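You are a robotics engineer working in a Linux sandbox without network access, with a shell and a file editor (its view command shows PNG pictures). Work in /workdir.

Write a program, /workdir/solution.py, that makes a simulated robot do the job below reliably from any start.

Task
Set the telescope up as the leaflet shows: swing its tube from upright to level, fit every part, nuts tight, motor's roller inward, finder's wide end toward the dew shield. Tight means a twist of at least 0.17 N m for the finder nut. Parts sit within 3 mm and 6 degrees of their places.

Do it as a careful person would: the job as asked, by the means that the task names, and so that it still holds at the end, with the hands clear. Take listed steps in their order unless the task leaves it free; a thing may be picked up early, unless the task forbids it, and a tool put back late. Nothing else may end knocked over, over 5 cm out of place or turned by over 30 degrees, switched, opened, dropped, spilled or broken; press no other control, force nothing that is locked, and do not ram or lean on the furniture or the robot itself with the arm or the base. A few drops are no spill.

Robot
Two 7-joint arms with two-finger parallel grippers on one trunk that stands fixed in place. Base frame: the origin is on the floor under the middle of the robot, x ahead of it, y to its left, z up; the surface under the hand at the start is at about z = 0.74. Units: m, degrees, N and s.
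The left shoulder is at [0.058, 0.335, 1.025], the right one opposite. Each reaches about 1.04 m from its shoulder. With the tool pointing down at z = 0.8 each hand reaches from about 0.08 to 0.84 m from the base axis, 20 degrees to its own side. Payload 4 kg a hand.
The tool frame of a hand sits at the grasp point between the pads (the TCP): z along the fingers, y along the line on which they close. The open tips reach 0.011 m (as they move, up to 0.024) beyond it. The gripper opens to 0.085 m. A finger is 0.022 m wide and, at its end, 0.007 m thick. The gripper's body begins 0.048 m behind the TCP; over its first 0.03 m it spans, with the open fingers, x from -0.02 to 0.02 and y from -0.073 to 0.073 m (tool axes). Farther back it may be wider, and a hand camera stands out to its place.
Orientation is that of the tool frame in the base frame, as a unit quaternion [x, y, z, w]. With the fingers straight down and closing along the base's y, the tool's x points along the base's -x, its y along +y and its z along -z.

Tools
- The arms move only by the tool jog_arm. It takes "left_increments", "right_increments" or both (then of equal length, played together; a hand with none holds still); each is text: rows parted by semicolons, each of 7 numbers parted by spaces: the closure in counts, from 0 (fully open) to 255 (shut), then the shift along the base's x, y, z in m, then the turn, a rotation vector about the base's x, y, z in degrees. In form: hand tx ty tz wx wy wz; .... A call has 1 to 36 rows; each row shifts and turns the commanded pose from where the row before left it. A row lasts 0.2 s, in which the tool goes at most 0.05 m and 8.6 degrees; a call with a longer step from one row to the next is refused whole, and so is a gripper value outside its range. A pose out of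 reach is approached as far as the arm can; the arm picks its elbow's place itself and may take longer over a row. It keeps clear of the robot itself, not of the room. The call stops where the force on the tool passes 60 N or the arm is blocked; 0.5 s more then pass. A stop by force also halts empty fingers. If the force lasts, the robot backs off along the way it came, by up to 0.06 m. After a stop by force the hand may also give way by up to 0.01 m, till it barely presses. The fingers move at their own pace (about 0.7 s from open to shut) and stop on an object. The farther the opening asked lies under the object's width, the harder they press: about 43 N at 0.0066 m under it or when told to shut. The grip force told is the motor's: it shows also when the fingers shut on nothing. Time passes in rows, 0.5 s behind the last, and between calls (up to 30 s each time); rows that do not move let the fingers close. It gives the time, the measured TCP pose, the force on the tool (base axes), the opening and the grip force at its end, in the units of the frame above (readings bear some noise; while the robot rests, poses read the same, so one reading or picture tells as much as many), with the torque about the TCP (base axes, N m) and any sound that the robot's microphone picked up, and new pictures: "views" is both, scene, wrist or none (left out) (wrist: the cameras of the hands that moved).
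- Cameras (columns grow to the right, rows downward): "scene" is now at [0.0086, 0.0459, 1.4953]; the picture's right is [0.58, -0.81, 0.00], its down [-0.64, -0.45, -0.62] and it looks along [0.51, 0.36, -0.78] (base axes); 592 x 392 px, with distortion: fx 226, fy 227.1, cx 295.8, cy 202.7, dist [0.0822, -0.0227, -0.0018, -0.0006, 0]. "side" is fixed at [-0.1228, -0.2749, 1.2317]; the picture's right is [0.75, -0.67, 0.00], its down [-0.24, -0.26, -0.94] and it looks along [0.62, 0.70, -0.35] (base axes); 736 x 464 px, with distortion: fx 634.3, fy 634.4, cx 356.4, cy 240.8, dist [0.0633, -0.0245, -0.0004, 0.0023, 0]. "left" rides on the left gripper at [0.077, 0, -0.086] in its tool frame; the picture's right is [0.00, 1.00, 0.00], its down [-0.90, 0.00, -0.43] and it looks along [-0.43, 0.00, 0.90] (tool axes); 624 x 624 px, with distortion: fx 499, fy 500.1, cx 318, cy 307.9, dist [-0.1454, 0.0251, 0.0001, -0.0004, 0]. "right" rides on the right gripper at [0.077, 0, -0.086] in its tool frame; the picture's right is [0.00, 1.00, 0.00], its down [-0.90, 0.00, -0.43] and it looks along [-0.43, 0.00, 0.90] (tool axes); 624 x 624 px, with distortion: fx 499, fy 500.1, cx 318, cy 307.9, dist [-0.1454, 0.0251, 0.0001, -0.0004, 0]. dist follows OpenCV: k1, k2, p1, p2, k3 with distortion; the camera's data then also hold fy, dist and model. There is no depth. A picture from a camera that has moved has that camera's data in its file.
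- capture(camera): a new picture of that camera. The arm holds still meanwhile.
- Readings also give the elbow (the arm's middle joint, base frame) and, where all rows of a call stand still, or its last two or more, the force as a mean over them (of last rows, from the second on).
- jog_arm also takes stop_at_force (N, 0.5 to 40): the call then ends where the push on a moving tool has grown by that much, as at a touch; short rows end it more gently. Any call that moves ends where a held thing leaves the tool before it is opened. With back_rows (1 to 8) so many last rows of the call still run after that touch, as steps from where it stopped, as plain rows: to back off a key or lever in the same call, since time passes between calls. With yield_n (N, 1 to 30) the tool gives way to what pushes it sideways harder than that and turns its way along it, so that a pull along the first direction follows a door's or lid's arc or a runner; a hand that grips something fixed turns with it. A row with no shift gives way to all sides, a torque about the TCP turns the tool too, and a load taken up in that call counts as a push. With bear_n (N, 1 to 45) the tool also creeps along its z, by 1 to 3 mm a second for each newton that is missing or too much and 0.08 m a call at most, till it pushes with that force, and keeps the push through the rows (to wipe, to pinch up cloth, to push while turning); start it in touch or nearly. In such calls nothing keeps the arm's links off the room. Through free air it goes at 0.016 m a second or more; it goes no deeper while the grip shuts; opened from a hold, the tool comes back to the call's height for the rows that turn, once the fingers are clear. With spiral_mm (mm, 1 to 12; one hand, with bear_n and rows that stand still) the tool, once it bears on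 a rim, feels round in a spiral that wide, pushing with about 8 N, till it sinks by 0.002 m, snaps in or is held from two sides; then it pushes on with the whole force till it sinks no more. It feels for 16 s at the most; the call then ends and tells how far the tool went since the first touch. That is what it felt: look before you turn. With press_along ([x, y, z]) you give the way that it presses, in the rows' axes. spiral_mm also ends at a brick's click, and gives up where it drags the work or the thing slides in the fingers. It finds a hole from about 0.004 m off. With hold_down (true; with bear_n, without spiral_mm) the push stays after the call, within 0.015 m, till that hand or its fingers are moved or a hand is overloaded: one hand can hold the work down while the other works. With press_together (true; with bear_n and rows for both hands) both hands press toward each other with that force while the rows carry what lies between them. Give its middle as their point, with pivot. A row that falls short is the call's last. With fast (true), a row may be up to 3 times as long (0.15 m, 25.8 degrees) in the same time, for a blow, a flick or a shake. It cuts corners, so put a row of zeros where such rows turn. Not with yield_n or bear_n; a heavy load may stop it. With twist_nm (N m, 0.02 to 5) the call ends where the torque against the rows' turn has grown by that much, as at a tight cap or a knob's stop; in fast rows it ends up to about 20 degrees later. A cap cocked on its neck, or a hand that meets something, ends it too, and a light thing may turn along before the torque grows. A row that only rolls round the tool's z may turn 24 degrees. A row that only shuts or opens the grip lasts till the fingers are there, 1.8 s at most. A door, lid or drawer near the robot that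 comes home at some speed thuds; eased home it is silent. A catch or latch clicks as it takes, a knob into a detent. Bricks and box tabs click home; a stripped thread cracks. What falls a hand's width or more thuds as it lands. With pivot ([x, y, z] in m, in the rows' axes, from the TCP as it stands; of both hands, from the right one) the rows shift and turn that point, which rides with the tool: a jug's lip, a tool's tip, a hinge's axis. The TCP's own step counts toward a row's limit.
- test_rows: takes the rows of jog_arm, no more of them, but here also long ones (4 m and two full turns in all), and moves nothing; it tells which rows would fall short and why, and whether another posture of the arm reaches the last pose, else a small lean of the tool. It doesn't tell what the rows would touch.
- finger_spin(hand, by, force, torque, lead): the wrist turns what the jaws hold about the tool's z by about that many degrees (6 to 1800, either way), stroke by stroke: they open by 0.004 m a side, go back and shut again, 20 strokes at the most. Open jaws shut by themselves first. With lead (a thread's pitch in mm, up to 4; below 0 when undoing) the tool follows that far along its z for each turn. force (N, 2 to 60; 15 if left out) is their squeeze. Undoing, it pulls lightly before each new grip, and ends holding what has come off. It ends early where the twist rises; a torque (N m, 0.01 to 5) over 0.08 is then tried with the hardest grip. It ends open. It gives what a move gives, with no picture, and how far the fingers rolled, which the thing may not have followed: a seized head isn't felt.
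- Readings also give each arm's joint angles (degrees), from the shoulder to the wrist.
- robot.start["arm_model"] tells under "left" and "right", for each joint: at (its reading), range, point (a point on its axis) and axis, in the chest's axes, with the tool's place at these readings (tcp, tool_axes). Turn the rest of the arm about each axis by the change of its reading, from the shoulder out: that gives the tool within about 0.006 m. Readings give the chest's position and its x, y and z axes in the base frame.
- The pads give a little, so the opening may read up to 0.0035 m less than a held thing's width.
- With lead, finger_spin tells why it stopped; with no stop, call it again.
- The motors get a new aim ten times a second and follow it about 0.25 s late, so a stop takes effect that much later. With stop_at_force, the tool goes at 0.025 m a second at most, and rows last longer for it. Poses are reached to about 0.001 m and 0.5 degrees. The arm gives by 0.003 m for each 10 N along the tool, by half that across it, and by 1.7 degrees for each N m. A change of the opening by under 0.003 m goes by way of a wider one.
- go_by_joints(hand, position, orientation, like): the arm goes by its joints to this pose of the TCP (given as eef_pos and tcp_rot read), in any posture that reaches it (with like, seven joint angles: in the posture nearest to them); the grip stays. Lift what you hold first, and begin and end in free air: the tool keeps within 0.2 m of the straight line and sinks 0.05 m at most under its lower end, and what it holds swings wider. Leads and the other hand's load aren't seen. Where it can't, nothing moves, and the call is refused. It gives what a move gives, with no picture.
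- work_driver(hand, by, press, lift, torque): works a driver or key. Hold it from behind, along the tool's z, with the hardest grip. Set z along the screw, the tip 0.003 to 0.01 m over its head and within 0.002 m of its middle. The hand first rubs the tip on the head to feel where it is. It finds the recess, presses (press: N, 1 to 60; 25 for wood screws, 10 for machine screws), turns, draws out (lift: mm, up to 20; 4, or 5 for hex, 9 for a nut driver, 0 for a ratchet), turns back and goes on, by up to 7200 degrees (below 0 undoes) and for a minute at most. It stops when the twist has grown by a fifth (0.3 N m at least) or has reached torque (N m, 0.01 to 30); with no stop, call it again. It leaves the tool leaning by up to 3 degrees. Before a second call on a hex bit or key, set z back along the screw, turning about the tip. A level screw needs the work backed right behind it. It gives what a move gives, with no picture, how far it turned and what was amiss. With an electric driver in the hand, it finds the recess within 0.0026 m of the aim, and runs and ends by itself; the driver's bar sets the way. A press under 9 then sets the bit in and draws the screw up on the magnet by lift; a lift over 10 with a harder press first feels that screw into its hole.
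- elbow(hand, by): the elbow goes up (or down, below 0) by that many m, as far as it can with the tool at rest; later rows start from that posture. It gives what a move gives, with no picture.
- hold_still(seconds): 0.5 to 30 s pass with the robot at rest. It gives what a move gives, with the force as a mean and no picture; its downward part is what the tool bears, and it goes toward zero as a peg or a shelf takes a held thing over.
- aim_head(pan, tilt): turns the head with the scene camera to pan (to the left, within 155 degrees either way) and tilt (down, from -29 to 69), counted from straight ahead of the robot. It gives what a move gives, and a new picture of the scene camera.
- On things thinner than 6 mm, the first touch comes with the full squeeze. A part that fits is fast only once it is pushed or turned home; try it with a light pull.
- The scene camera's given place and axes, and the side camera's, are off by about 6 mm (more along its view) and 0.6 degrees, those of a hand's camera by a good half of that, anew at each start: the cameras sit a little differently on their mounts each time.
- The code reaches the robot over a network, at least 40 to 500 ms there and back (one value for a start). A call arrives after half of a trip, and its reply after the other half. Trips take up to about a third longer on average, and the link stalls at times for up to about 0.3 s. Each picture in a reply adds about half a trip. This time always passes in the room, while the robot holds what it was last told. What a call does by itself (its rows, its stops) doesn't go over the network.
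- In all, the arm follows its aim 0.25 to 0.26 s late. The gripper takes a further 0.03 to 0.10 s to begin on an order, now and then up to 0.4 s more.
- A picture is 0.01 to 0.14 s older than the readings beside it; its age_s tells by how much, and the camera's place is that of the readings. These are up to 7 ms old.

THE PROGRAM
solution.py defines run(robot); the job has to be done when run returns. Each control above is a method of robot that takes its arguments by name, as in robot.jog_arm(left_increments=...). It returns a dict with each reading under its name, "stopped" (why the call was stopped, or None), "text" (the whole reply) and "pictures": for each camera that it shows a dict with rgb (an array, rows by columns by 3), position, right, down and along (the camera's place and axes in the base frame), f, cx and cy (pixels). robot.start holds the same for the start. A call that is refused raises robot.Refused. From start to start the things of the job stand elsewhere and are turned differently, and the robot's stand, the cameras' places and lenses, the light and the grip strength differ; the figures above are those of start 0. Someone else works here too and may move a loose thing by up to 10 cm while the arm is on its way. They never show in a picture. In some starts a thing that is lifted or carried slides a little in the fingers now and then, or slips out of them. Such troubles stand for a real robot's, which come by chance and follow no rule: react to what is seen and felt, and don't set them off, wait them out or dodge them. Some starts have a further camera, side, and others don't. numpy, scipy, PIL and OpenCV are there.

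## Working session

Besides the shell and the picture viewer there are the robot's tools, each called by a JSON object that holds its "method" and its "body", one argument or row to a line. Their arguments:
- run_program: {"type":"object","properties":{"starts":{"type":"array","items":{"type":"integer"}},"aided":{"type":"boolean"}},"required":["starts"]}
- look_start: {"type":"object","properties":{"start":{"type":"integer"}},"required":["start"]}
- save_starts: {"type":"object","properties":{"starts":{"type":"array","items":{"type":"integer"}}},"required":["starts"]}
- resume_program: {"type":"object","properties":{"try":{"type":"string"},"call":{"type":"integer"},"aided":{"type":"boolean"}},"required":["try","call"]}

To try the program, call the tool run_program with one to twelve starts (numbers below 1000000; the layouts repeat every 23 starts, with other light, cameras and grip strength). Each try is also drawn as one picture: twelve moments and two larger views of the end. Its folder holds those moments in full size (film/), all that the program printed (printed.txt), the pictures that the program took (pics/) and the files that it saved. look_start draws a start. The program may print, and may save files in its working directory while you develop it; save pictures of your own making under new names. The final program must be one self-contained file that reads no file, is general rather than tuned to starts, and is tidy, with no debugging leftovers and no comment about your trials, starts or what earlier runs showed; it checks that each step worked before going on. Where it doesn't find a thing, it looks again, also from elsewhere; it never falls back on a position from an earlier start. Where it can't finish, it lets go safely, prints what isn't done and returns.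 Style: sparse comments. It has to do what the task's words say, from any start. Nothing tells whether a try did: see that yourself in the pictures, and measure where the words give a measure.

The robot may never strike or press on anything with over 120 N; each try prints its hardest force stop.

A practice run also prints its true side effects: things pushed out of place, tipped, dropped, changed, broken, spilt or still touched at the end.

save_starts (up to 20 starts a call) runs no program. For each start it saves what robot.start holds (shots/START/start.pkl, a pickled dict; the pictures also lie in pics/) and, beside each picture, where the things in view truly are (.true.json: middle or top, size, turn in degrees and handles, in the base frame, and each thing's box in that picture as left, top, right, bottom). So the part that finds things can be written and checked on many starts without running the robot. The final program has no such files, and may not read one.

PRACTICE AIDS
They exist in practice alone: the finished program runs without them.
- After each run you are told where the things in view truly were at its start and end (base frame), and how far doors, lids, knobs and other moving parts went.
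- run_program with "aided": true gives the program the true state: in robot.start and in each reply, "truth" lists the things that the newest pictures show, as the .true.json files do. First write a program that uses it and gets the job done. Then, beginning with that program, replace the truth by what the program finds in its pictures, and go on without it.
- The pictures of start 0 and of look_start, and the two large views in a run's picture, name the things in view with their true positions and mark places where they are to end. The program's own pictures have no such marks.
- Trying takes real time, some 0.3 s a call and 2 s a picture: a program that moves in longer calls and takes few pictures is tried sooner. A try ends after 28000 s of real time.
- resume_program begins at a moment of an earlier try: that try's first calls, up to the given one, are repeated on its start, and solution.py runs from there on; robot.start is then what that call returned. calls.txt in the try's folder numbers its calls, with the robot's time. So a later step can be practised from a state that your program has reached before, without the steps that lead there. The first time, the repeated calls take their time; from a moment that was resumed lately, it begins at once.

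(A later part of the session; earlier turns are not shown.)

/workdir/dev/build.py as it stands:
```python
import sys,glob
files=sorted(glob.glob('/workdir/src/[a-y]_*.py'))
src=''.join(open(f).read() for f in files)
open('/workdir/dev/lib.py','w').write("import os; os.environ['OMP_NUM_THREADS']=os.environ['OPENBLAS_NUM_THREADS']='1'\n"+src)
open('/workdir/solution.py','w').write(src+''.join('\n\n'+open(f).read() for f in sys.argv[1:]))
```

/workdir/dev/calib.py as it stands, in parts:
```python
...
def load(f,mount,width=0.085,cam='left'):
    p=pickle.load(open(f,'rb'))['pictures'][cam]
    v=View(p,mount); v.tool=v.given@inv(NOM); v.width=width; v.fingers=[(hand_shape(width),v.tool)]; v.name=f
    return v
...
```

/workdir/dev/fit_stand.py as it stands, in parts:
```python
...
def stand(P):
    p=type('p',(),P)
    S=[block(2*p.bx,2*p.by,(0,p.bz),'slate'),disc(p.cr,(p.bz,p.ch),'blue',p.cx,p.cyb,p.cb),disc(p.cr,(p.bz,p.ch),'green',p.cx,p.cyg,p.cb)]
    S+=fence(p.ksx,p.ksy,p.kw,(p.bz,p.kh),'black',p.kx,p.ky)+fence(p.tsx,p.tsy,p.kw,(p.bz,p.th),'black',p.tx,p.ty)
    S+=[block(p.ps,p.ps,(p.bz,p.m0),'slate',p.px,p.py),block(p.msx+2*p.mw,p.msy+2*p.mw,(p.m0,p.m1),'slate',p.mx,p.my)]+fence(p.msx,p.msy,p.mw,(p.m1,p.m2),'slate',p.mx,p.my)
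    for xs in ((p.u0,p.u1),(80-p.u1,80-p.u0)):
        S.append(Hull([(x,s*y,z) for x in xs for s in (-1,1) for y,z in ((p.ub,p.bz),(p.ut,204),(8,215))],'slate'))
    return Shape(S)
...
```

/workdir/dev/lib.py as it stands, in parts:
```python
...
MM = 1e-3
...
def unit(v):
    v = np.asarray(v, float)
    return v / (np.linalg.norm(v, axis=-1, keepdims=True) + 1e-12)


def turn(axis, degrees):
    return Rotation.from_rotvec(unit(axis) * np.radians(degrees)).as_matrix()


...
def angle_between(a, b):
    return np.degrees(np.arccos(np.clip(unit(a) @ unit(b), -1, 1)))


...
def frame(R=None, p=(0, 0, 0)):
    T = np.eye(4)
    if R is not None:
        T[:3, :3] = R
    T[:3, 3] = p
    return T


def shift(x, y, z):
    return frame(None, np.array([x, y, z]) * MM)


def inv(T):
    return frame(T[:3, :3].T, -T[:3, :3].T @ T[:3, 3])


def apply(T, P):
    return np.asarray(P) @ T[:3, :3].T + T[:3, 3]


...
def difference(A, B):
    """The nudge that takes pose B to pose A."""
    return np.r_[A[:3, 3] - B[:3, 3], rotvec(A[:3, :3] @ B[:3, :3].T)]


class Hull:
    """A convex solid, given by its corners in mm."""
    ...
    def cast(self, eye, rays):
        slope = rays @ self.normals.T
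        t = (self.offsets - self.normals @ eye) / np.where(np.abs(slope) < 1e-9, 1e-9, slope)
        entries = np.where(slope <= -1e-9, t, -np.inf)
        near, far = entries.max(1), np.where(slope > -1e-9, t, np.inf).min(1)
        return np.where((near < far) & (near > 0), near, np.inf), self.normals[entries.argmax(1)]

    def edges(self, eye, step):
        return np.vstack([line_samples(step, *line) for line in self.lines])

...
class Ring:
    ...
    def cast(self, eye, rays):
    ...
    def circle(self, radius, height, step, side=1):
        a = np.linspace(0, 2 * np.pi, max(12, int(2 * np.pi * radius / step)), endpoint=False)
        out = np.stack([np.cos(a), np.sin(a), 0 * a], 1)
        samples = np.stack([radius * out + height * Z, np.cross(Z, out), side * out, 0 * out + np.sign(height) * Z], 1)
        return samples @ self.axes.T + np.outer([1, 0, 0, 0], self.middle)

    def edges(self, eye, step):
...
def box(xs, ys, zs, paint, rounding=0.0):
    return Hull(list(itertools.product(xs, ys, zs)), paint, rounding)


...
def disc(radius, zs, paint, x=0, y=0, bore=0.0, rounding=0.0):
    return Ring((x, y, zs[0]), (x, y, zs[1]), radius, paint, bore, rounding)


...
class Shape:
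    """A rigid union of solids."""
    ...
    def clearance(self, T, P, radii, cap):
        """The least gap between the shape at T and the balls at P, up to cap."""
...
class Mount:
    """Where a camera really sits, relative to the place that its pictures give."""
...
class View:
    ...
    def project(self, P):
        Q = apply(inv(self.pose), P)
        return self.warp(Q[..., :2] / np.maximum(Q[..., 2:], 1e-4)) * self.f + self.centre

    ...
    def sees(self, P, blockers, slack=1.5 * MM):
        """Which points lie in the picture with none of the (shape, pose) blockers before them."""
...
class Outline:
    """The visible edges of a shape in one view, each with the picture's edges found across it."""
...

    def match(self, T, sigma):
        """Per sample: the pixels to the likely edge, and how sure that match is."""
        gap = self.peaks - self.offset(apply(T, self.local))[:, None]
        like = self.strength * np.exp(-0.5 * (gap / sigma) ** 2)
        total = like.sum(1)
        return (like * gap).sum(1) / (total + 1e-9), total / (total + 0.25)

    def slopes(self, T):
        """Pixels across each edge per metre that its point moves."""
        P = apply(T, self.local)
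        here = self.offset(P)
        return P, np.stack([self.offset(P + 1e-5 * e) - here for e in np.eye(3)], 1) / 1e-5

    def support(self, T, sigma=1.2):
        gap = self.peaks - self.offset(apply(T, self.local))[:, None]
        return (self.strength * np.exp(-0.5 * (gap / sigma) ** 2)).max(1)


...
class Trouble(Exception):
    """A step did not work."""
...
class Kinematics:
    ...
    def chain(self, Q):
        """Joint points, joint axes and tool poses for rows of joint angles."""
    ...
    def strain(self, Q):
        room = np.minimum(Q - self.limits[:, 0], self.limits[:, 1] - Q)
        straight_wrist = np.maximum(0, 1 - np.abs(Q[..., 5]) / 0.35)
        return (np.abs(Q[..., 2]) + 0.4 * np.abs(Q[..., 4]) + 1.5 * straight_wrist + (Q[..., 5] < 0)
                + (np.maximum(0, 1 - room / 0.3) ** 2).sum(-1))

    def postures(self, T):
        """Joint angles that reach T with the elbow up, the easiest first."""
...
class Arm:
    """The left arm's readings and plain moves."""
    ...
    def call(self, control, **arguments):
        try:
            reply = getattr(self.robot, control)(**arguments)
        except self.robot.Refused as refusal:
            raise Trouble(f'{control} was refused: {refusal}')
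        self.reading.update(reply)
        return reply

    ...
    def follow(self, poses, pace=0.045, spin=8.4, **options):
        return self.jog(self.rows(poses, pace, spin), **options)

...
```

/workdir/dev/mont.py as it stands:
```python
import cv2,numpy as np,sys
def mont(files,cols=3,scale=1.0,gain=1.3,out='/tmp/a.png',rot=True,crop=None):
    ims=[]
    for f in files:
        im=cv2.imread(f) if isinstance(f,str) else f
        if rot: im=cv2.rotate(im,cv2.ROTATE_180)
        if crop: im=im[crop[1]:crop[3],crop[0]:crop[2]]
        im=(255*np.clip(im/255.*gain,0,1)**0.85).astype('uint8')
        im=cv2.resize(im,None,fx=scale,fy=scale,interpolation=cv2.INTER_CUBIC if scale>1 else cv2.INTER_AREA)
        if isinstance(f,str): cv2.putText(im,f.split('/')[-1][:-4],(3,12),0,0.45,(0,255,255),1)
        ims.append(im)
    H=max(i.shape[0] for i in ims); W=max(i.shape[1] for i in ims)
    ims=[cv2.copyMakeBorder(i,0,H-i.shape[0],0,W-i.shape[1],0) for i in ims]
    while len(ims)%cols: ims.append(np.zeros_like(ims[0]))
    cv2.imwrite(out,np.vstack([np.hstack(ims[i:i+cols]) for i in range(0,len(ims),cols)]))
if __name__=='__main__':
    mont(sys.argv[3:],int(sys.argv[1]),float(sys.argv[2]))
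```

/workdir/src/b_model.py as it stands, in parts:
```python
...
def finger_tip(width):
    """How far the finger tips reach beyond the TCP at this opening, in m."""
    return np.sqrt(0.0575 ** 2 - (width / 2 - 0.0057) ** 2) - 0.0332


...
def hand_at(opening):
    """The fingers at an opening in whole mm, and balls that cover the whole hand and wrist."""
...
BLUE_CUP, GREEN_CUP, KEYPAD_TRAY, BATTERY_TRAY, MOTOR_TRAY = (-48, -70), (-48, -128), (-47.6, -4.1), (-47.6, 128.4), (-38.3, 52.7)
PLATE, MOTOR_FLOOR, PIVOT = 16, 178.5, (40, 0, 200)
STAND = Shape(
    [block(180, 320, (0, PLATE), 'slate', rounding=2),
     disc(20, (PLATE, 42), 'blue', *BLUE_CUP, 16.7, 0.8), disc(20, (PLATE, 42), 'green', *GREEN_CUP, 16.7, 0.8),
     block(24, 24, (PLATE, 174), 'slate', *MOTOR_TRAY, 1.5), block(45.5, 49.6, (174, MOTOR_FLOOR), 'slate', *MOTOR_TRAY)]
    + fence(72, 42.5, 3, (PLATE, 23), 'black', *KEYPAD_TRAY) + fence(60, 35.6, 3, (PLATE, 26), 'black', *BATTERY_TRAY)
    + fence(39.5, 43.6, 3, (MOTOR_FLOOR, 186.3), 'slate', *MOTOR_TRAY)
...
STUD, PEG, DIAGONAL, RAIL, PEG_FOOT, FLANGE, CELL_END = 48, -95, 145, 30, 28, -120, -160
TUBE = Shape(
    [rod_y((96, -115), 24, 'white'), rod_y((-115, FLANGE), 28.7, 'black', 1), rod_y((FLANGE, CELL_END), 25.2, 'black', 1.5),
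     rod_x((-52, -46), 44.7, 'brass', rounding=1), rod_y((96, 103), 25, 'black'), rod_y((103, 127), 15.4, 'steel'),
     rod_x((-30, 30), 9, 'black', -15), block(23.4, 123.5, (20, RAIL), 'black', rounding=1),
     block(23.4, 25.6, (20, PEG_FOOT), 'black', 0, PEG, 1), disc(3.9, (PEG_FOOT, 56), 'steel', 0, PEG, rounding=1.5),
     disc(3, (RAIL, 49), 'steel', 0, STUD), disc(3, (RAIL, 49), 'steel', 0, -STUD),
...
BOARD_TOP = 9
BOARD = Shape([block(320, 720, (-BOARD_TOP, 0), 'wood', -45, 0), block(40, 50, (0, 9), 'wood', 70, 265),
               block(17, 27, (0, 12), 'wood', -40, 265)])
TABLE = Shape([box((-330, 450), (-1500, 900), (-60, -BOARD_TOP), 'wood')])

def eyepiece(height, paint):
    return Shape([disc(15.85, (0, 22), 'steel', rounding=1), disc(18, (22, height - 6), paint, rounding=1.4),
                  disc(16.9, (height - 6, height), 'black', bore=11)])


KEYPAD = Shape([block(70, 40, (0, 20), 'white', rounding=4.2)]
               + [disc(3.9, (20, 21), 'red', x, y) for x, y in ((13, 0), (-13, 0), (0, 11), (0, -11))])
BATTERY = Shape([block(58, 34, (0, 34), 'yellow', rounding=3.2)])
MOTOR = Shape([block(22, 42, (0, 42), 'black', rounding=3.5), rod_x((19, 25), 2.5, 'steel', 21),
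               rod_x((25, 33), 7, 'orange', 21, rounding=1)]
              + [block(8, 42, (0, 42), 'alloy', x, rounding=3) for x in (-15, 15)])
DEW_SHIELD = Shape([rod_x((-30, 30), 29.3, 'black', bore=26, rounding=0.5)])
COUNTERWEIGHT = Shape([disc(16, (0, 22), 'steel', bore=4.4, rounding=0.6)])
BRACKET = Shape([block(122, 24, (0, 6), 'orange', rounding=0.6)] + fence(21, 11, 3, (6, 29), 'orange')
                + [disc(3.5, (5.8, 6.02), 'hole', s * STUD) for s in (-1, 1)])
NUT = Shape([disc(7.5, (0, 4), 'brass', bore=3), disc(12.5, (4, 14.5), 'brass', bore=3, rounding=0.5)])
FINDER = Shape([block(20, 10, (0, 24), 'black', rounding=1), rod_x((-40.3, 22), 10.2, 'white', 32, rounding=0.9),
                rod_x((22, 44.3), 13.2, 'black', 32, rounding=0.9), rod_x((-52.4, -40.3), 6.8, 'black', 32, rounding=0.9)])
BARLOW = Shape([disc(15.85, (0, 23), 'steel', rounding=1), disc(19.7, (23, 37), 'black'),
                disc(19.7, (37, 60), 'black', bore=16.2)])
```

View /tmp/a.png

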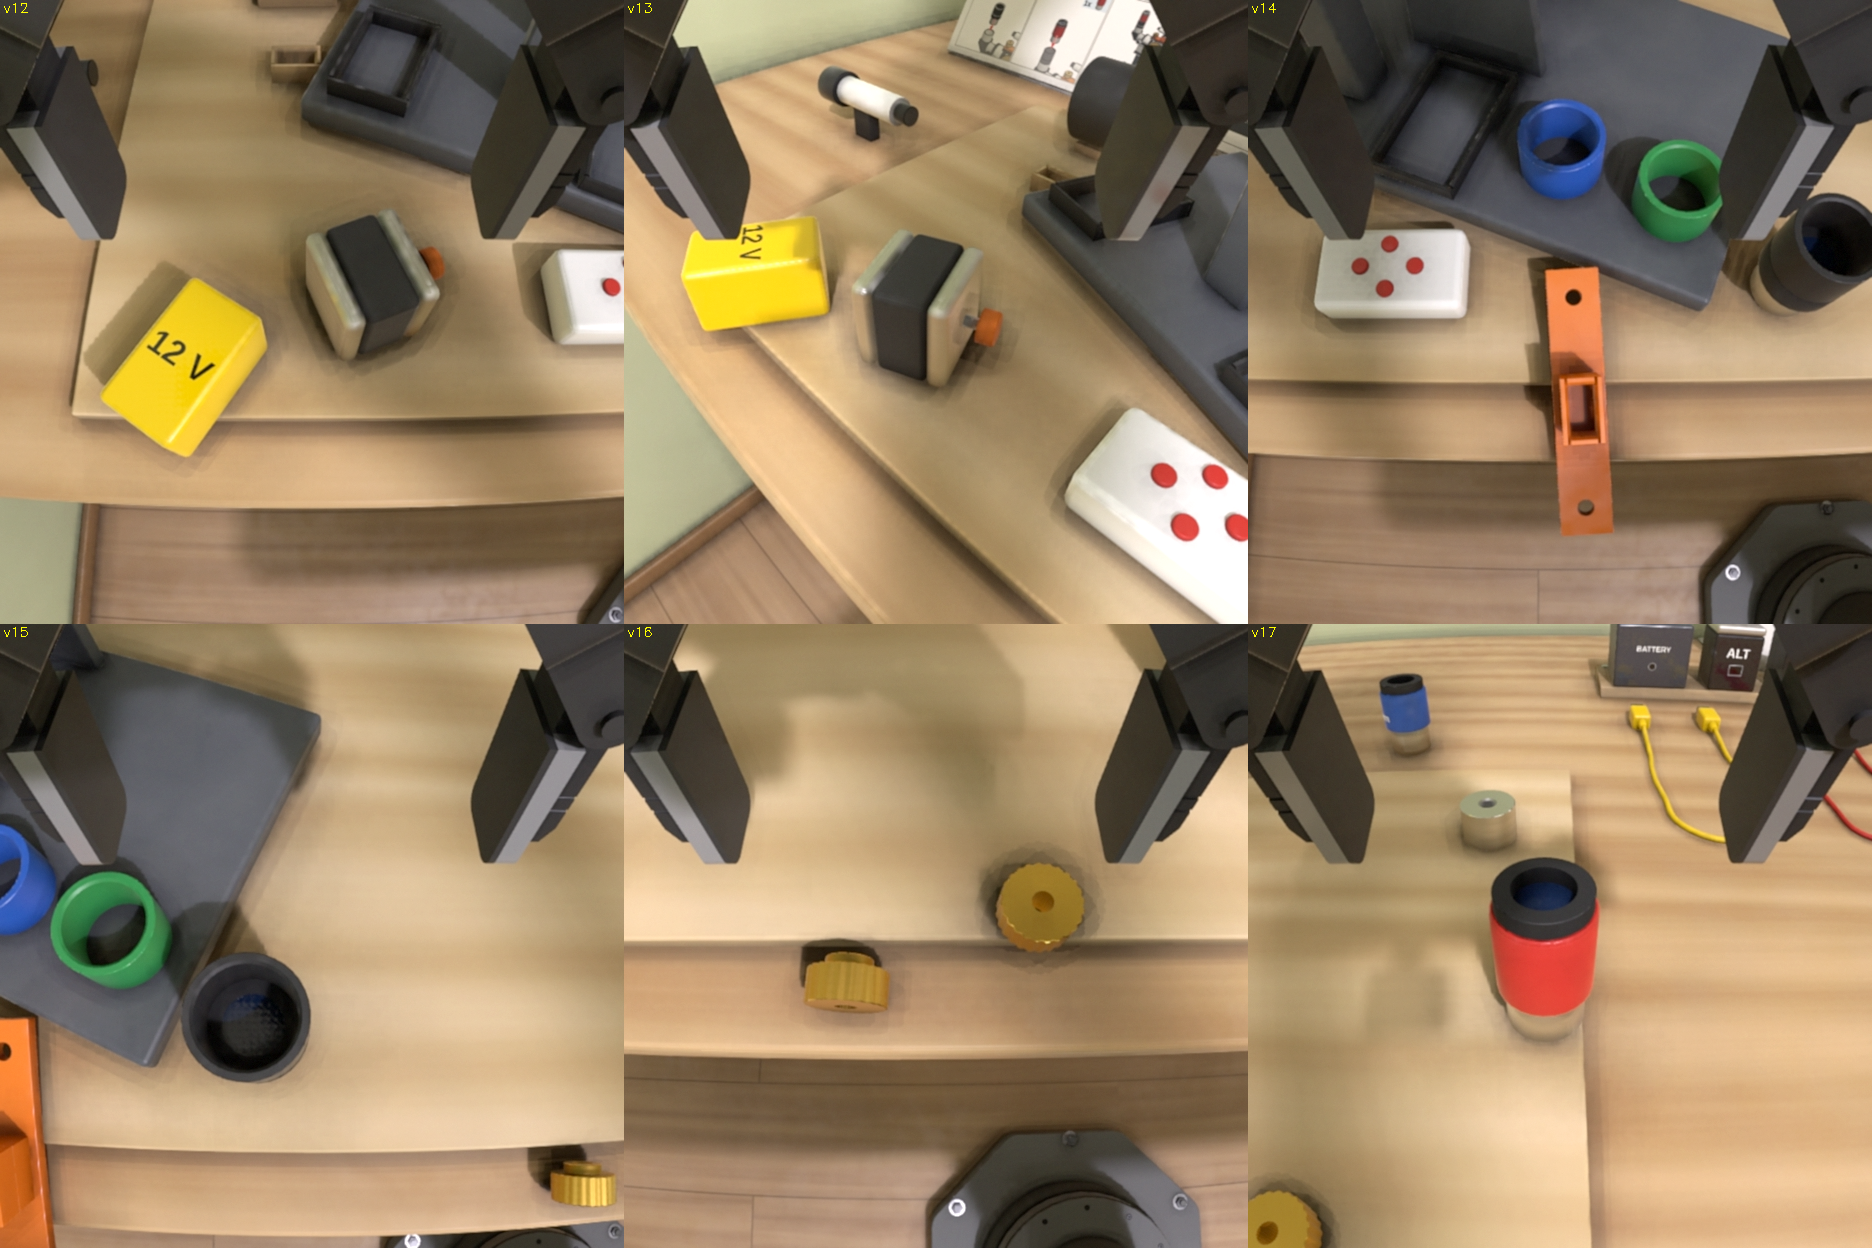

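```bash
cd /workdir && python3 - <<'EOF'
import json,glob,pickle
for s in range(23):
    T={}
    for f in glob.glob(f'/workdir/shots/{s}/pics/*.true.json'):
        for t in json.load(open(f))['things']: T[t['name']]=t
    st=T['telescope stand']['centre']; l=[v for k,v in T.items() if 'leaflet' in k]
    S=pickle.load(open(f'/workdir/shots/{s}/start.pkl','rb'))
    print(s,st[:2],[([round(a-b,3) for a,b in zip(x['centre'],st)][:2],x['yaw']) for x in l],[round(v,2) for v in S['left_eef_pos']],[round(v,2) for v in S['right_eef_pos']],S['head pan, tilt'],'side' in S['pictures'])
print(sorted(T))
EOF
rm -f /tmp/a.png; python3 - <<'EOF'
import sys; sys.path.insert(0,'/workdir/dev')
from mont import mont
mont([f'/workdir/shots/{i}/pics/000_scene.png' for i in (1,2,3,7,9,12)],3,1.05,rot=False)
EOF
```

```text
0 [0.55, 0.46] [] [0.41, 0.59, 1.07] [0.38, 0.02, 1.05] [35.4, 51.5] True
1 [0.55, 0.46] [] [0.42, 0.47, 1.09] [0.45, 0.09, 1.05] [32.0, 52.9] True
2 [0.45, 0.41] [] [0.32, 0.44, 1.11] [0.37, 0.05, 1.07] [37.3, 57.7] True
3 [0.45, 0.36] [] [0.43, 0.56, 1.1] [0.38, 0.02, 0.99] [45.8, 58.4] True
4 [0.45, 0.41] [] [0.39, 0.49, 1.12] [0.37, 0.07, 0.99] [40.9, 48.7] True
5 [0.5, 0.51] [] [0.39, 0.46, 1.12] [0.37, 0.03, 1.08] [56.4, 63.2] TrueTraceback (most recent call last):
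  File "<stdin>", line 6, in <module>
KeyError: 'telescope stand'
```

View /tmp/a.png

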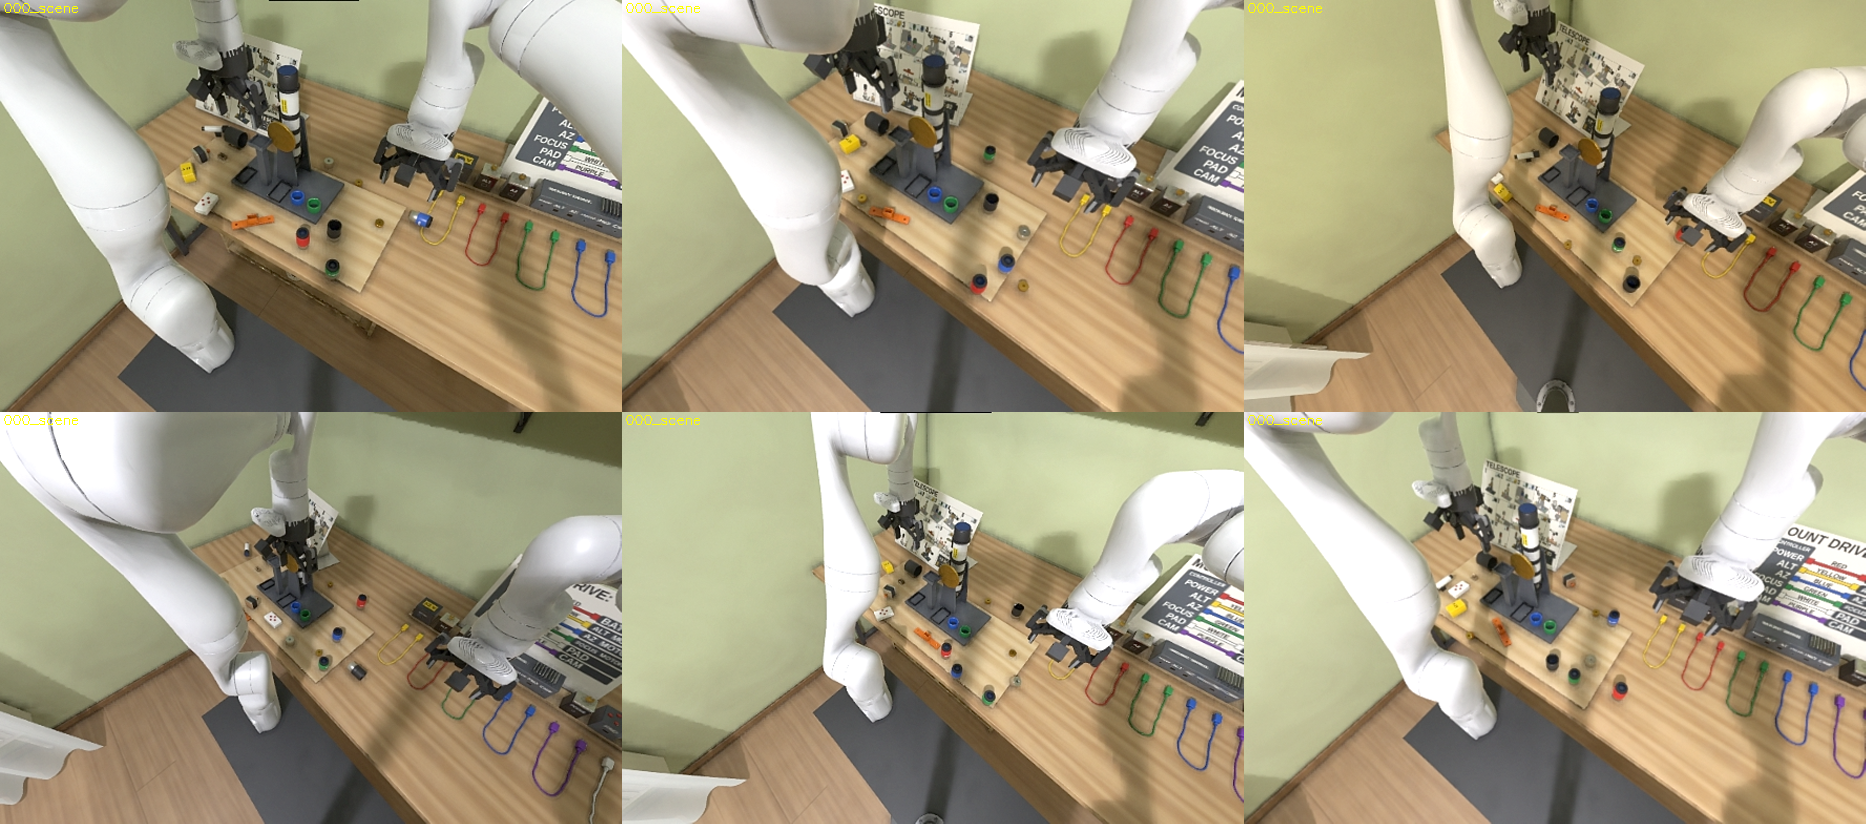

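```bash
cd /workdir && cat dev/tab.py; python3 - <<'EOF'
import json,glob,pickle
for s in range(23):
    T={}
    for f in glob.glob(f'/workdir/shots/{s}/pics/*.true.json'):
        for t in json.load(open(f))['things']: T.setdefault(t['name'],{})[tuple(t['centre'])]=t
    S=pickle.load(open(f'/workdir/shots/{s}/start.pkl','rb'))
    st=[list(v)[0][:2] for k,v in T.items() if k=='telescope stand']
    print(s,st,sum(len(v) for k,v in T.items()),[(k,list(v)[0][:2],list(v.values())[0]['yaw']) for k,v in T.items() if 'leaf' in k],[round(v,2) for v in S['left_eef_pos']],[round(v,2) for v in S['right_eef_pos']])
T=json.load(open('/workdir/shots/1/pics/000_scene.true.json'))['things']
for t in T: print({k:v for k,v in t.items() if k!='box'})
EOF
```

```text
import json,glob,collections,pickle
T=collections.defaultdict(list)
for s in range(23):
    d={}
    for f in glob.glob(f'shots/{s}/pics/*.true.json'):
        for t in json.load(open(f))['things']:
            d[(t['name'],tuple(t['centre']))]=t
    st=pickle.load(open(f'shots/{s}/start.pkl','rb'))
    print(s,list(st['pictures']),st['left_eef_pos'],st['right_eef_pos'],st['head pan, tilt'],st['chest position'], st['left_joint angles'], st['right_joint angles'])
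    for (n,c),t in d.items(): T[n].append((s,t))
for n in T:
    print(n)
    for s,t in T[n]:
        print('  ',s,t['centre'],t.get('size'),t.get('yaw'),t.get('tilt'),t.get('foot_top_z'),t.get('pivot',''),t.get('axis',''))
0 [(0.55, 0.46)] 16 [] [0.41, 0.59, 1.07] [0.38, 0.02, 1.05]
1 [(0.55, 0.46)] 16 [] [0.42, 0.47, 1.09] [0.45, 0.09, 1.05]
2 [(0.45, 0.41)] 16 [] [0.32, 0.44, 1.11] [0.37, 0.05, 1.07]
3 [(0.45, 0.36)] 16 [] [0.43, 0.56, 1.1] [0.38, 0.02, 0.99]
4 [(0.45, 0.41)] 16 [] [0.39, 0.49, 1.12] [0.37, 0.07, 0.99]
5 [(0.5, 0.51)] 16 [] [0.39, 0.46, 1.12] [0.37, 0.03, 1.08]
6 [] 16 [] [0.38, 0.5, 1.12] [0.45, 0.07, 1.04]
7 [] 16 [] [0.3, 0.45, 1.11] [0.38, 0.03, 1.03]
8 [(0.5, 0.41)] 16 [] [0.44, 0.61, 1.05] [0.38, 0.01, 1.08]
9 [(0.5, 0.41)] 16 [] [0.47, 0.59, 1.01] [0.38, 0.02, 1.05]
10 [(0.45, 0.36)] 16 [] [0.37, 0.5, 1.1] [0.37, 0.03, 1.04]
11 [(0.45, 0.56)] 16 [] [0.43, 0.48, 1.12] [0.38, 0.02, 1.04]
12 [(0.45, 0.46)] 16 [] [0.36, 0.54, 1.05] [0.38, 0.01, 1.11]
13 [(0.45, 0.36)] 16 [('telescope leaflet', (0.732, 0.673), -100.0)] [0.5, 0.56, 1.02] [0.45, 0.07, 1.07]
14 [(0.5, 0.51)] 16 [] [0.38, 0.5, 1.12] [0.37, 0.03, 1.09]
15 [(0.45, 0.46)] 16 [] [0.44, 0.45, 1.12] [0.37, 0.04, 1.08]
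16 [(0.5, 0.51)] 16 [] [0.36, 0.54, 1.1] [0.37, 0.07, 0.99]
17 [(0.5, 0.41)] 16 [] [0.4, 0.53, 1.12] [0.45, 0.08, 1.07]
18 [(0.55, 0.56)] 16 [] [0.5, 0.56, 1.03] [0.38, 0.0, 1.08]
19 [(0.55, 0.36)] 16 [] [0.43, 0.61, 1.05] [0.38, 0.01, 1.09]
20 [(0.45, 0.36)] 16 [('telescope leaflet', (0.706, 0.733), -89.0)] [0.47, 0.57, 1.07] [0.45, 0.08, 1.06]
21 [(0.5, 0.41)] 16 [] [0.3, 0.45, 1.12] [0.45, 0.09, 1.08]
22 [(0.5, 0.51)] 16 [] [0.42, 0.6, 1.08] [0.38, 0.01, 1.07]
{'name': 'roller motor', 'centre': [0.503, 0.778, 0.77], 'size': [0.042, 0.052, 0.042], 'yaw': -108.0, 'tilt': 0, 'foot_top_z': [0.749, 0.791]}
{'name': 'battery pack', 'centre': [0.415, 0.757, 0.766], 'size': [0.034, 0.058, 0.034], 'yaw': 144.0, 'tilt': 0, 'foot_top_z': [0.749, 0.783]}
{'name': 'keypad', 'centre': [0.353, 0.623, 0.76], 'size': [0.04, 0.07, 0.022], 'yaw': 100.0, 'tilt': 0, 'foot_top_z': [0.749, 0.771]}
{'name': 'blue eyepiece', 'centre': [0.635, 0.049, 0.76], 'size': [0.037, 0.037, 0.058], 'yaw': -44.0, 'tilt': 80, 'foot_top_z': [0.734, 0.786]}
{'name': 'green eyepiece', 'centre': [0.35, 0.185, 0.775], 'size': [0.037, 0.037, 0.052], 'yaw': -51.0, 'tilt': 0, 'foot_top_z': [0.749, 0.801]}
{'name': 'red eyepiece', 'centre': [0.385, 0.296, 0.782], 'size': [0.037, 0.037, 0.066], 'yaw': 173.0, 'tilt': 0, 'foot_top_z': [0.749, 0.815]}
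{'name': 'barlow lens', 'centre': [0.453, 0.237, 0.779], 'size': [0.04, 0.04, 0.06], 'yaw': 108.0, 'tilt': 0, 'foot_top_z': [0.749, 0.809]}
{'name': 'counterweight', 'centre': [0.707, 0.397, 0.751], 'size': [0.032, 0.032, 0.022], 'yaw': 37.0, 'tilt': 0, 'foot_top_z': [0.74, 0.762]}
{'name': 'dew shield', 'centre': [0.62, 0.725, 0.781], 'size': [0.059, 0.059, 0.06], 'yaw': -8.0, 'tilt': 90, 'foot_top_z': [0.752, 0.811]}
{'name': 'finder bracket', 'centre': [0.374, 0.464, 0.764], 'size': [0.122, 0.024, 0.03], 'yaw': -46.0, 'tilt': 0, 'foot_top_z': [0.749, 0.779]}
{'name': 'finder scope', 'centre': [0.617, 0.817, 0.772], 'size': [0.096, 0.027, 0.046], 'yaw': -59.0, 'tilt': 0, 'foot_top_z': [0.749, 0.794]}
{'name': 'finder nut', 'centre': [0.678, 0.268, 0.747], 'size': [0.025, 0.025, 0.015], 'yaw': -144.0, 'tilt': 0, 'foot_top_z': [0.74, 0.755]}
{'name': 'finder nut', 'centre': [0.559, 0.144, 0.756], 'size': [0.025, 0.025, 0.015], 'yaw': -21.0, 'tilt': 0, 'foot_top_z': [0.749, 0.764]}
{'name': 'telescope tube', 'centre': [0.587, 0.462, 0.956], 'handles': [[0.59, 0.46, 1.024]], 'moves': 'turns', 'axis': [1.0, 0.0, 0.0], 'pivot': [0.59, 0.46, 0.949], 'now': -0.0, 'shut_open': [0.0, 90.0]}
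{'name': 'telescope stand', 'centre': [0.55, 0.46, 0.857], 'size': [0.32, 0.18, 0.216], 'yaw': -90.0, 'tilt': 0, 'foot_top_z': [0.749, 0.965]}
{'name': 'telescope board', 'centre': [0.505, 0.46, 0.75], 'size': [0.72, 0.32, 0.021], 'yaw': -90.0, 'tilt': 0, 'foot_top_z': [0.74, 0.761]}
```

```bash
cd /workdir && cat >> src/c_view.py <<'EOF'


def fit(views, place, spread, sigmas, blockers=(), x=None):
    """The numbers x, of this spread about zero, that lay the (shape, pose) pairs place(x, view) on the views' edges."""
    spread = np.asarray(spread, float)
    x = np.zeros(len(spread)) if x is None else x
    for sigma in sigmas:
        found = []
        for view in views:
            items = place(x, view)
            varied = [place(x + step, view) for step in np.diag(spread * 1e-3)]
            for i, (shape, T) in enumerate(items):
                outline = Outline(view, shape, T, items[:i] + items[i + 1:] + list(blockers), int(2.5 * sigma + 2))
                if len(outline.uv):
                    P, slopes = outline.slopes(T)
                    J = np.stack([((apply(other[i][1], outline.local) - P) * slopes).sum(1) for other in varied], 1)
                    found.append((J / 1e-3, outline.peaks, outline.strength, outline.trust))
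        if not found:
            break
        J, peaks, strength, trust = (np.concatenate(column) for column in zip(*found))
        change = np.zeros(len(x))
        for _ in range(25):
            gap = peaks - (J @ change)[:, None]
            like = strength * np.exp(-0.5 * (gap / sigma) ** 2)
            total = like.sum(1)
            weighted = J.T * trust * total / (total + 0.25) / (6 * sigma ** 2)
            pull = weighted @ ((like * gap).sum(1) / (total + 1e-9)) - x / spread - change
            change += np.linalg.solve(weighted @ J + np.eye(len(x)), pull)
        x = x + change * spread
    return x


def edge_support(views, shape, T, blockers=(), sigma=1.2):
    """The share of the shape's visible edges that the pictures show, and how many samples say so."""
    outlines = [Outline(view, shape, T, blockers, int(2.5 * sigma + 1)) for view in views]
    outlines = [o for o in outlines if len(o.uv)]
    weight = sum(o.trust.sum() for o in outlines)
    return sum(o.trust @ o.support(T, sigma) for o in outlines) / (weight + 1e-9), weight
EOF
python3 - <<'EOF'
import re
s=open('/workdir/src/c_view.py').read()
a=s.index('    def match(self, T, sigma):'); b=s.index('    def slopes(self, T):')
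open('/workdir/src/c_view.py','w').write(s[:a]+s[b:])
EOF
cat > src/f_scene.py <<'EOF'


# ---------------------------------------------------------------- the parts and the scene

def turns_about(axis, count):
    return [frame(turn(axis, 360 * i / count)) for i in range(count)]


class Grip:
    """A place of the tool in a part's frame, with the finger tips 8 mm past the spot."""

    def __init__(self, spot, across, toward, width, cost):
        self.width, self.cost = width * MM, cost
        self.pose = frame(np.column_stack([np.cross(across, toward), across, toward]),
                          np.array(spot) * MM - toward * (finger_tip(self.width) - 8 * MM))


def grips(spots, across, width, cost=0.0, flips=(1,), toward=-Z, pitches=(0, 12, 24, 36, 48, 60)):
    return [Grip(spot, flip * across, turn(across, pitch) @ toward, width, cost + 0.3 * rank + (pitch / 30) ** 2)
            for rank, spot in enumerate(spots) for flip in flips for pitch in {*pitches, *np.negative(pitches)}]


def heights(*zs):
    return [(0, 0, z) for z in zs]


class Part:
    """turns: what leaves it the same; rests: the ways it can lie; entry: how deep it goes into its seat, in mm."""

    def __init__(self, name, shape, turns, rests, grips, on_tube, seat, entry, way=-Z):
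        self.name, self.shape, self.turns, self.rests = name, shape, turns, rests
        self.grips = sorted(grips, key=lambda grip: grip.cost)
        self.on_tube, self.seat, self.entry, self.way = on_tube, seat, entry * MM, way
        self.pose, self.fitted = None, False

    @property
    def middle(self):
        return apply(self.pose, self.shape.middle)


def make_parts():
    once, twice, round_z, both = turns_about(Z, 1), turns_about(Z, 2), turns_about(Z, 24), (1, -1)
    up, lying, over = np.eye(3), turn(Y, 90), turn(Y, 180)

    def lens(name, shape, height, width, on_tube, seat):
        return Part(name, shape, round_z, [up, lying, over], grips(heights(height - 16, height - 11), Y, width),
                    on_tube, seat, 22)

    def nut(side):
        return Part('finder nut', NUT, round_z, [up, lying, over], grips(heights(10.5, 12.5), Y, 25),
                    True, shift(0, side * STUD, RAIL + 6), 13)

    rolled = [g for roll in (-45, -25, 25, 45)
              for g in grips([(-24, 0, 32)], turn(X, roll) @ Y, 20.4, 1 + (roll / 30) ** 2, both, turn(X, roll) @ -Z, (0, 24, 40))]
    return [
        Part('keypad', KEYPAD, twice, [up, over], grips(heights(17, 19.5, 22), Y, 40) + grips(heights(14), X, 70, 1),
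             False, shift(*KEYPAD_TRAY, PLATE), 7),
        Part('battery pack', BATTERY, twice, [up], grips(heights(22, 26), Y, 34) + grips(heights(22, 26), X, 58, 1),
             False, shift(*BATTERY_TRAY, PLATE), 10),
        lens('blue eyepiece', eyepiece(58, 'blue'), 58, 36, False, shift(*BLUE_CUP, 20)),
        lens('green eyepiece', eyepiece(52, 'green'), 52, 36, False, shift(*GREEN_CUP, 20)),
        Part('roller motor', MOTOR, once, [up], grips(heights(27, 33), Y, 42, 0, both) + grips(heights(40), X, 38, 2, both),
             False, shift(*MOTOR_TRAY, MOTOR_FLOOR), 8),
        Part('dew shield', DEW_SHIELD, turns_about(X, 24), [up, lying], grips([(0, 0, -4)], Y, 58.6),
             True, shift(0, FLANGE - 30, 0) @ frame(turn(Z, 90)), FLANGE - CELL_END, Y),
        Part('counterweight', COUNTERWEIGHT, round_z, [up, lying], grips(heights(13, 16), Y, 32),
             True, shift(0, PEG, PEG_FOOT), 28),
        Part('finder bracket', BRACKET, twice, [up, turn(X, 90)], grips(heights(19, 23), Y, 17) + grips(heights(19, 23), X, 27, 0.5),
             True, shift(0, 0, RAIL) @ frame(turn(Z, 90)), 19),
        nut(-1), nut(1),
        Part('finder scope', FINDER, once, [up, turn(X, 76), turn(X, -76)],
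             grips([(0, 0, 32), (-24, 0, 32)], Y, 20.4, 0, both) + rolled,
             True, shift(0, 0, RAIL + 6) @ frame(turn(Z, -90)), 23),
        lens('barlow lens', BARLOW, 60, 39.4, True, shift(0, DIAGONAL, 22)),
        lens('red eyepiece', eyepiece(66, 'red'), 66, 36, True, shift(0, DIAGONAL, 60))]


def tube_pose(stand, swing):
    return stand @ shift(*PIVOT) @ frame(turn(X, swing - 90))


class Scene:
    """What is known of where things are. swing is the tube's angle from upright, in degrees."""

    def __init__(self):
        self.stand = self.ground = self.leaflet = None
        self.swing = 0.0
        self.parts = make_parts()

    @property
    def tube(self):
        return tube_pose(self.stand, self.swing)

    def seat(self, part):
        return (self.tube if part.on_tube else self.stand) @ part.seat

    def move_stand(self, stand, swing):
        old = self.stand, self.tube
        self.stand, self.swing = stand, swing
        for part in self.parts:
            if part.fitted:
                part.pose = (self.stand, self.tube)[part.on_tube] @ inv(old[part.on_tube]) @ part.pose

    def fixtures(self):
        if self.stand is None:
            return []
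        return [(STAND, self.stand), (TUBE, self.tube)] + [(LEAFLET, self.leaflet)] * (self.leaflet is not None)

    def things(self, without=None):
        return self.fixtures() + [(p.shape, p.pose) for p in self.parts if p.pose is not None and p is not without]

    def obstacles(self, without=None):
        room = [(BOARD, self.ground), (ROOM, self.ground)] if self.ground is not None else []
        return self.things(without) + room + [(TRUNK, np.eye(4))]
EOF
python3 - <<'EOF'
s=open('/workdir/src/b_model.py').read()
old=s[s.index("TABLE = Shape"):s.index("\n",s.index("TABLE = Shape"))]
new='''ROOM = Shape([box((-300, 460), (-1500, 900), (-60, -BOARD_TOP), 'wood'),
              box((215, 460), (-1500, -370), (-BOARD_TOP, 110), 'wall'), box((290, 460), (-1500, -520), (0, 330), 'wall'),
              box((430, 460), (-1500, 900), (0, 900), 'wall'), box((270, 460), (-1500, 100), (480, 900), 'wall'),
              box((-900, 460), (700, 900), (-60, 900), 'wall')])
CLUTTER = Shape([box((-300, 460), (-1500, 900), (-60, 75), 'wood')])
TRUNK = Shape([disc(150, (0, 1650), 'hand'), disc(70, (600, 1120), 'hand', 60, 330)])
LEAFLET = Shape([Hull([(x, y, z) for y in (-210, 210) for x, z in ((-96, 0), (-92, 0), (41, 265), (45, 265))], 'white')])'''
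open('/workdir/src/b_model.py','w').write(s.replace(old,new))
EOF
cat > src/g_plan.py <<'EOF'


# ---------------------------------------------------------------- planning

class Body:
    """The arm as balls, with its fingers at some opening and perhaps a load (shape, pose in the tool)."""

    def __init__(self, kinematics, width, load=None):
        self.kinematics = kinematics
        _, self.points, self.radii = hand_at(int(round(np.clip(width, 0, 0.085) / MM)))
        if load:
            self.points = np.vstack([self.points, apply(load[1], load[0].points)])
            self.radii = np.r_[self.radii, np.zeros(len(load[0].points))]

    def gap(self, T, obstacles, q=None, cap=0.04):
        P, radii = apply(T, self.points), self.radii
        if q is not None:
            joints = self.kinematics.chain(q[None])[0][0]
            links = np.vstack([np.linspace(joints[2], joints[3], 4), np.linspace(joints[3], joints[5], 10)])
            arm = np.vstack([P, links]), np.r_[radii, np.full(len(links), 0.055)]
        for shape, pose in obstacles:
            cap = shape.clearance(pose, *(arm if q is not None and shape is not TRUNK else (P, radii)), cap)
        return cap


def joint_line(a, b, step):
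    return np.linspace(a, b, 2 + int(np.abs(b - a).max() / step))


def route(body, start, goal, obstacles, clutter):
    """Tool poses from one posture to another that keep clear of the obstacles and above the clutter, or None."""
    kinematics = body.kinematics
    ends = kinematics.chain(np.array([start, goal]))[2]
    groups = [(group, margin, np.array([body.gap(T, group, q) for T, q in zip(ends, (start, goal))]))
              for group, margin in ((obstacles, 0.03), (clutter, 0.0))]

    def clear(a, b):
        Q = joint_line(a, b, 0.035)
        tools = kinematics.chain(Q)[2]
        for i in np.argsort(np.arange(len(Q)) % 6, kind='stable'):
            away = np.array([np.linalg.norm(difference(tools[i], T) * [1, 1, 1, 0.05, 0.05, 0.05]) for T in ends])
            if any(body.gap(tools[i], group, Q[i]) < min(margin, (gaps - 3 * MM + 0.25 * away).min())
                   for group, margin, gaps in groups):
                return False
        return True

    def raised(q, lean, fold):
        return np.clip(q + [0, -lean, 0, fold, 0, lean - fold, 0], *kinematics.limits.T)

    lifts = ((0.15, 0), (0.3, 0.15), (0.3, -0.1), (0.5, 0.3), (0.5, 0), (0.75, 0.45), (0.75, 0.1), (1.0, 0.5))
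    options = [[]] + [[raised((start + goal) / 2, *lift)] for lift in lifts[:5]]
    options += [[raised(start, *a), raised(goal, *b)]
                for a, b in sorted(itertools.product(lifts, repeat=2), key=lambda pair: pair[0][0] + pair[1][0])]
    known = {}
    for via in options:
        legs = list(zip([start] + via, via + [goal]))
        for a, b in legs[:1] + legs[:0:-1]:
            key = (a.tobytes(), b.tobytes())
            if key not in known:
                known[key] = clear(a, b)
            if not known[key]:
                break
        else:
            return thinned(kinematics.chain(np.vstack([joint_line(a, b, 0.02)[1:] for a, b in legs]))[2], ends[0])
    return None


def thinned(poses, last):
    """As few of the poses as keep each step within one row."""
    kept = []
    for T, following in zip(poses, poses[1:]):
        step = difference(following, last)
        if np.linalg.norm(step[:3]) > 0.04 or np.linalg.norm(step[3:]) > 0.14:
            kept.append(T)
            last = T
    return kept + [poses[-1]]


def viewpoints(camera, shoulder, target, distance, toward):
    """(cost, tool pose) from which the hand camera looks at the target from about this direction."""
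    outward = unit((target - shoulder) * [1, 1, 0])
    directions = [toward] + [turn(Z, swing) @ turn(np.cross(outward, Z), lean) @ Z
                             for lean in (15, 30, 45) for swing in range(0, 360, 45)] + [Z]
    for direction, roll, farther in itertools.product(directions, (0, -45, 45, -90, 90, 180), (1, 1.15, 1.3)):
        along = -unit(direction)
        right = unit(np.cross(turn(Z, roll) @ -outward, along))
        pose = frame(np.column_stack([right, np.cross(along, right), along]), target - along * distance * farther)
        yield angle_between(direction, toward) / 15 + abs(roll) / 180 + 5 * (farther - 1), pose @ inv(camera)
EOF
cat > src/k_robot.py <<'EOF'


# ---------------------------------------------------------------- moving and looking

class Mover:
    def __init__(self, robot):
        self.arm, self.scene = Arm(robot), Scene()
        self.kinematics = self.arm.kinematics
        self.held = None

    def body(self, width=None):
        load = self.held and (self.held.part.shape, self.held.pose)
        return Body(self.kinematics, self.arm.width if width is None else width, load)

    def make_room(self):
        """Raises both hands and swings the right arm out of the way."""
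        reading = self.arm.reading
        left, right = np.array(reading['left_eef_pos']), np.array(reading['right_eef_pos'])
        self.arm.call('jog_arm', **{f'{side}_increments': ';'.join([f'0 0 0 {max(0, 1.19 - p[2]) / 8:.5f} 0 0 0'] * 8)
                                    for side, p in (('left', left), ('right', right))})
        out = right - self.kinematics.shoulder * [1, -1, 1]
        step = (-25 - np.degrees(np.arctan2(out[1], out[0]))) / 20
        path = np.array([turn(Z, step * i) @ out for i in range(21)])
        rows = [f'0 {dx:.5f} {dy:.5f} 0 0 0 {step:.3f}' for dx, dy, _ in np.diff(path, axis=0)]
        if self.arm.call('jog_arm', right_increments=';'.join(rows))['stopped']:
            raise Trouble('the right arm could not be moved aside')

    def path_to(self, q):
        ground = self.scene.ground
        clutter = [(CLUTTER, ground)] if ground is not None else []
        return route(self.body(), self.arm.joints, q, self.scene.obstacles(self.held and self.held.part), clutter)

    def travel(self, T, q, path=None):
        """Goes through free air to the pose T, in the posture q."""
        path = path or self.path_to(q)
        if path is None:
            raise Trouble('there is no free way')
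        self.move(path[:-1] + [T])
        error = difference(T, self.arm.tool)
        print('  travel', len(path), np.round(error[:3] / MM, 1), np.round(np.degrees(error[3:]), 1), np.round(np.degrees(q)), np.round(np.degrees(self.arm.joints - q)))

    def move(self, poses, **options):
        stopped = self.arm.follow(poses, **options)
        if stopped:
            raise Trouble(f'the arm was stopped: {stopped}')

    def look_at(self, target, distance, toward=Z, without=None):
        """Takes a picture of the target from the best place within reach; None if there is none."""
        obstacles, blockers, body = self.scene.obstacles(), self.scene.things(without), self.body()
        places = sorted(viewpoints(self.arm.camera, self.kinematics.shoulder, target, distance, toward), key=lambda c: c[0])
        ranked = []
        for cost, T in places:
            if ranked and cost > min(c for c, _, _ in ranked) + 0.6:
                break
            eye = (T @ self.arm.camera)[:3, 3]
            ray = unit(target - eye)[None]
            if any(shape.cast(pose, eye, ray)[0][0] < np.linalg.norm(target - eye) - 0.03 for shape, pose in blockers):
                continue
            for q in self.kinematics.postures(T)[:1]:
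                if body.gap(T, obstacles, q) > 0.028:
                    ranked.append((cost + self.kinematics.strain(q) + 0.15 * np.abs(q - self.arm.joints).max(), T, q))
        for _, T, q in sorted(ranked, key=lambda c: c[0])[:4]:
            path = self.path_to(q)
            if path:
                self.travel(T, q, path)
                return self.arm.view()
        return None
EOF
python3 dev/build.py && python3 -c "
import sys,time; sys.path.insert(0,'dev'); t=time.time()
from lib import *
print(time.time()-t); t=time.time(); P=make_parts(); print(time.time()-t,[len(p.grips) for p in P],[len(p.shape.points) for p in P],len(hand_at(40)[1]),len(ROOM.points))"
```

```text
0.6330125331878662
0.023586273193359375 [44, 44, 22, 22, 66, 11, 22, 44, 22, 22, 84, 22, 22] [344, 230, 240, 239, 540, 360, 80, 476, 63, 63, 345, 260, 275] 1144 1432
```

```bash
cd /workdir && cat > dev/lay.py <<'EOF'
"""layouts from truth"""
import json,glob,pickle,sys
sys.path.insert(0,'/workdir/dev')
from lib import *
def truth(s):
    T={}
    for f in sorted(glob.glob(f'/workdir/shots/{s%23}/pics/*.true.json')):
        for t in json.load(open(f))['things']: T[(t['name'],tuple(t['centre']))]=t
    return list(T.values())
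def start(s): return pickle.load(open(f'/workdir/shots/{s}/start.pkl','rb'))
def stand_of(T):
    for t in T:
        if t['name']=='telescope tube': return frame(None,np.array(t['pivot'])-[0.04,0,0.2])
        if t['name']=='telescope stand': return frame(None,[*t['centre'][:2],0.749])
def part_pose(p,t):
    yaw=t['yaw']+(90 if p.name in('keypad','battery pack','roller motor') else 0)
    R=turn(Z,yaw)
    if p.name=='dew shield': R=turn(Z,90)
    elif t['tilt']>60: R=R@p.rests[1]
    return frame(R,np.array(t['centre'])-R@p.shape.middle)
def fill(scene,T):
    scene.stand=scene.ground=stand_of(T); scene.leaflet=scene.stand@shift(268,343,-9)
    T=list(T)
    for p in scene.parts:
        t=next((t for t in T if t['name']==p.name),None)
        if t: T.remove(t); p.pose=part_pose(p,t); p.truth=t
def lines(v,items,scale=1.5,rot=False,im=None,col=(0,255,0),step=0.004):
    if im is None: im=cv2.resize((255*np.clip(v.rgb[...,::-1]/255.*1.2,0,1)**0.85).astype('uint8'),None,fx=scale,fy=scale,interpolation=cv2.INTER_CUBIC)
    for sh,T in items:
        P=apply(T,sh.edges(apply(inv(T),v.eye),step)[0]); P=P[v.sees(P,[(sh,T)])]
        P=P[(apply(inv(v.pose),P)[:,2]>0.03)]
        for u in v.project(P): cv2.circle(im,tuple(np.round(((u+0.5)*scale-0.5)*16).astype(int)),9,col,-1,cv2.LINE_AA,4)
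    return cv2.rotate(im,cv2.ROTATE_180) if rot else im
def show(ims,cols=None,out='/tmp/a.png'):
    cols=cols or len(ims); rows=[]
    for i in range(0,len(ims),cols):
        r=ims[i:i+cols]; H=max(x.shape[0] for x in r)
        rows.append(np.hstack([cv2.copyMakeBorder(x,0,H-x.shape[0],0,4,0) for x in r]))
    W=max(r.shape[1] for r in rows)
    cv2.imwrite(out,np.vstack([cv2.copyMakeBorder(r,0,4,0,W-r.shape[1],0) for r in rows]))
EOF
rm -f /tmp/a.png; cd dev && python3 - <<'EOF'
from lay import *
print([tuple(np.round(stand_of(truth(s))[:2,3],2).tolist()) for s in range(23)])
ims=[]
for s,c in ((7,'scene'),(9,'scene'),(13,'side'),(20,'side')):
    S=start(s); sc=Scene(); fill(sc,truth(s))
    if s==13: sc.leaflet=frame(turn(Z,-10),[0.732,0.673,0.74])
    if s==20: sc.leaflet=frame(turn(Z,1),[0.706,0.733,0.74])
    v=View(S['pictures'].get(c,S['pictures']['scene']),Mount())
    ims.append(lines(v,[(ROOM,sc.ground),(LEAFLET,sc.leaflet),(BOARD,sc.ground)],1.5 if c=='scene' else 1.2,step=0.01))
show(ims,2)
EOF
```

```text
[(0.55, 0.46), (0.55, 0.46), (0.45, 0.41), (0.45, 0.36), (0.45, 0.41), (0.5, 0.51), (0.45, 0.56), (0.45, 0.66), (0.5, 0.41), (0.5, 0.41), (0.45, 0.36), (0.45, 0.56), (0.45, 0.46), (0.45, 0.36), (0.5, 0.51), (0.45, 0.46), (0.5, 0.51), (0.5, 0.41), (0.55, 0.56), (0.55, 0.36), (0.45, 0.36), (0.5, 0.41), (0.5, 0.51)]
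```

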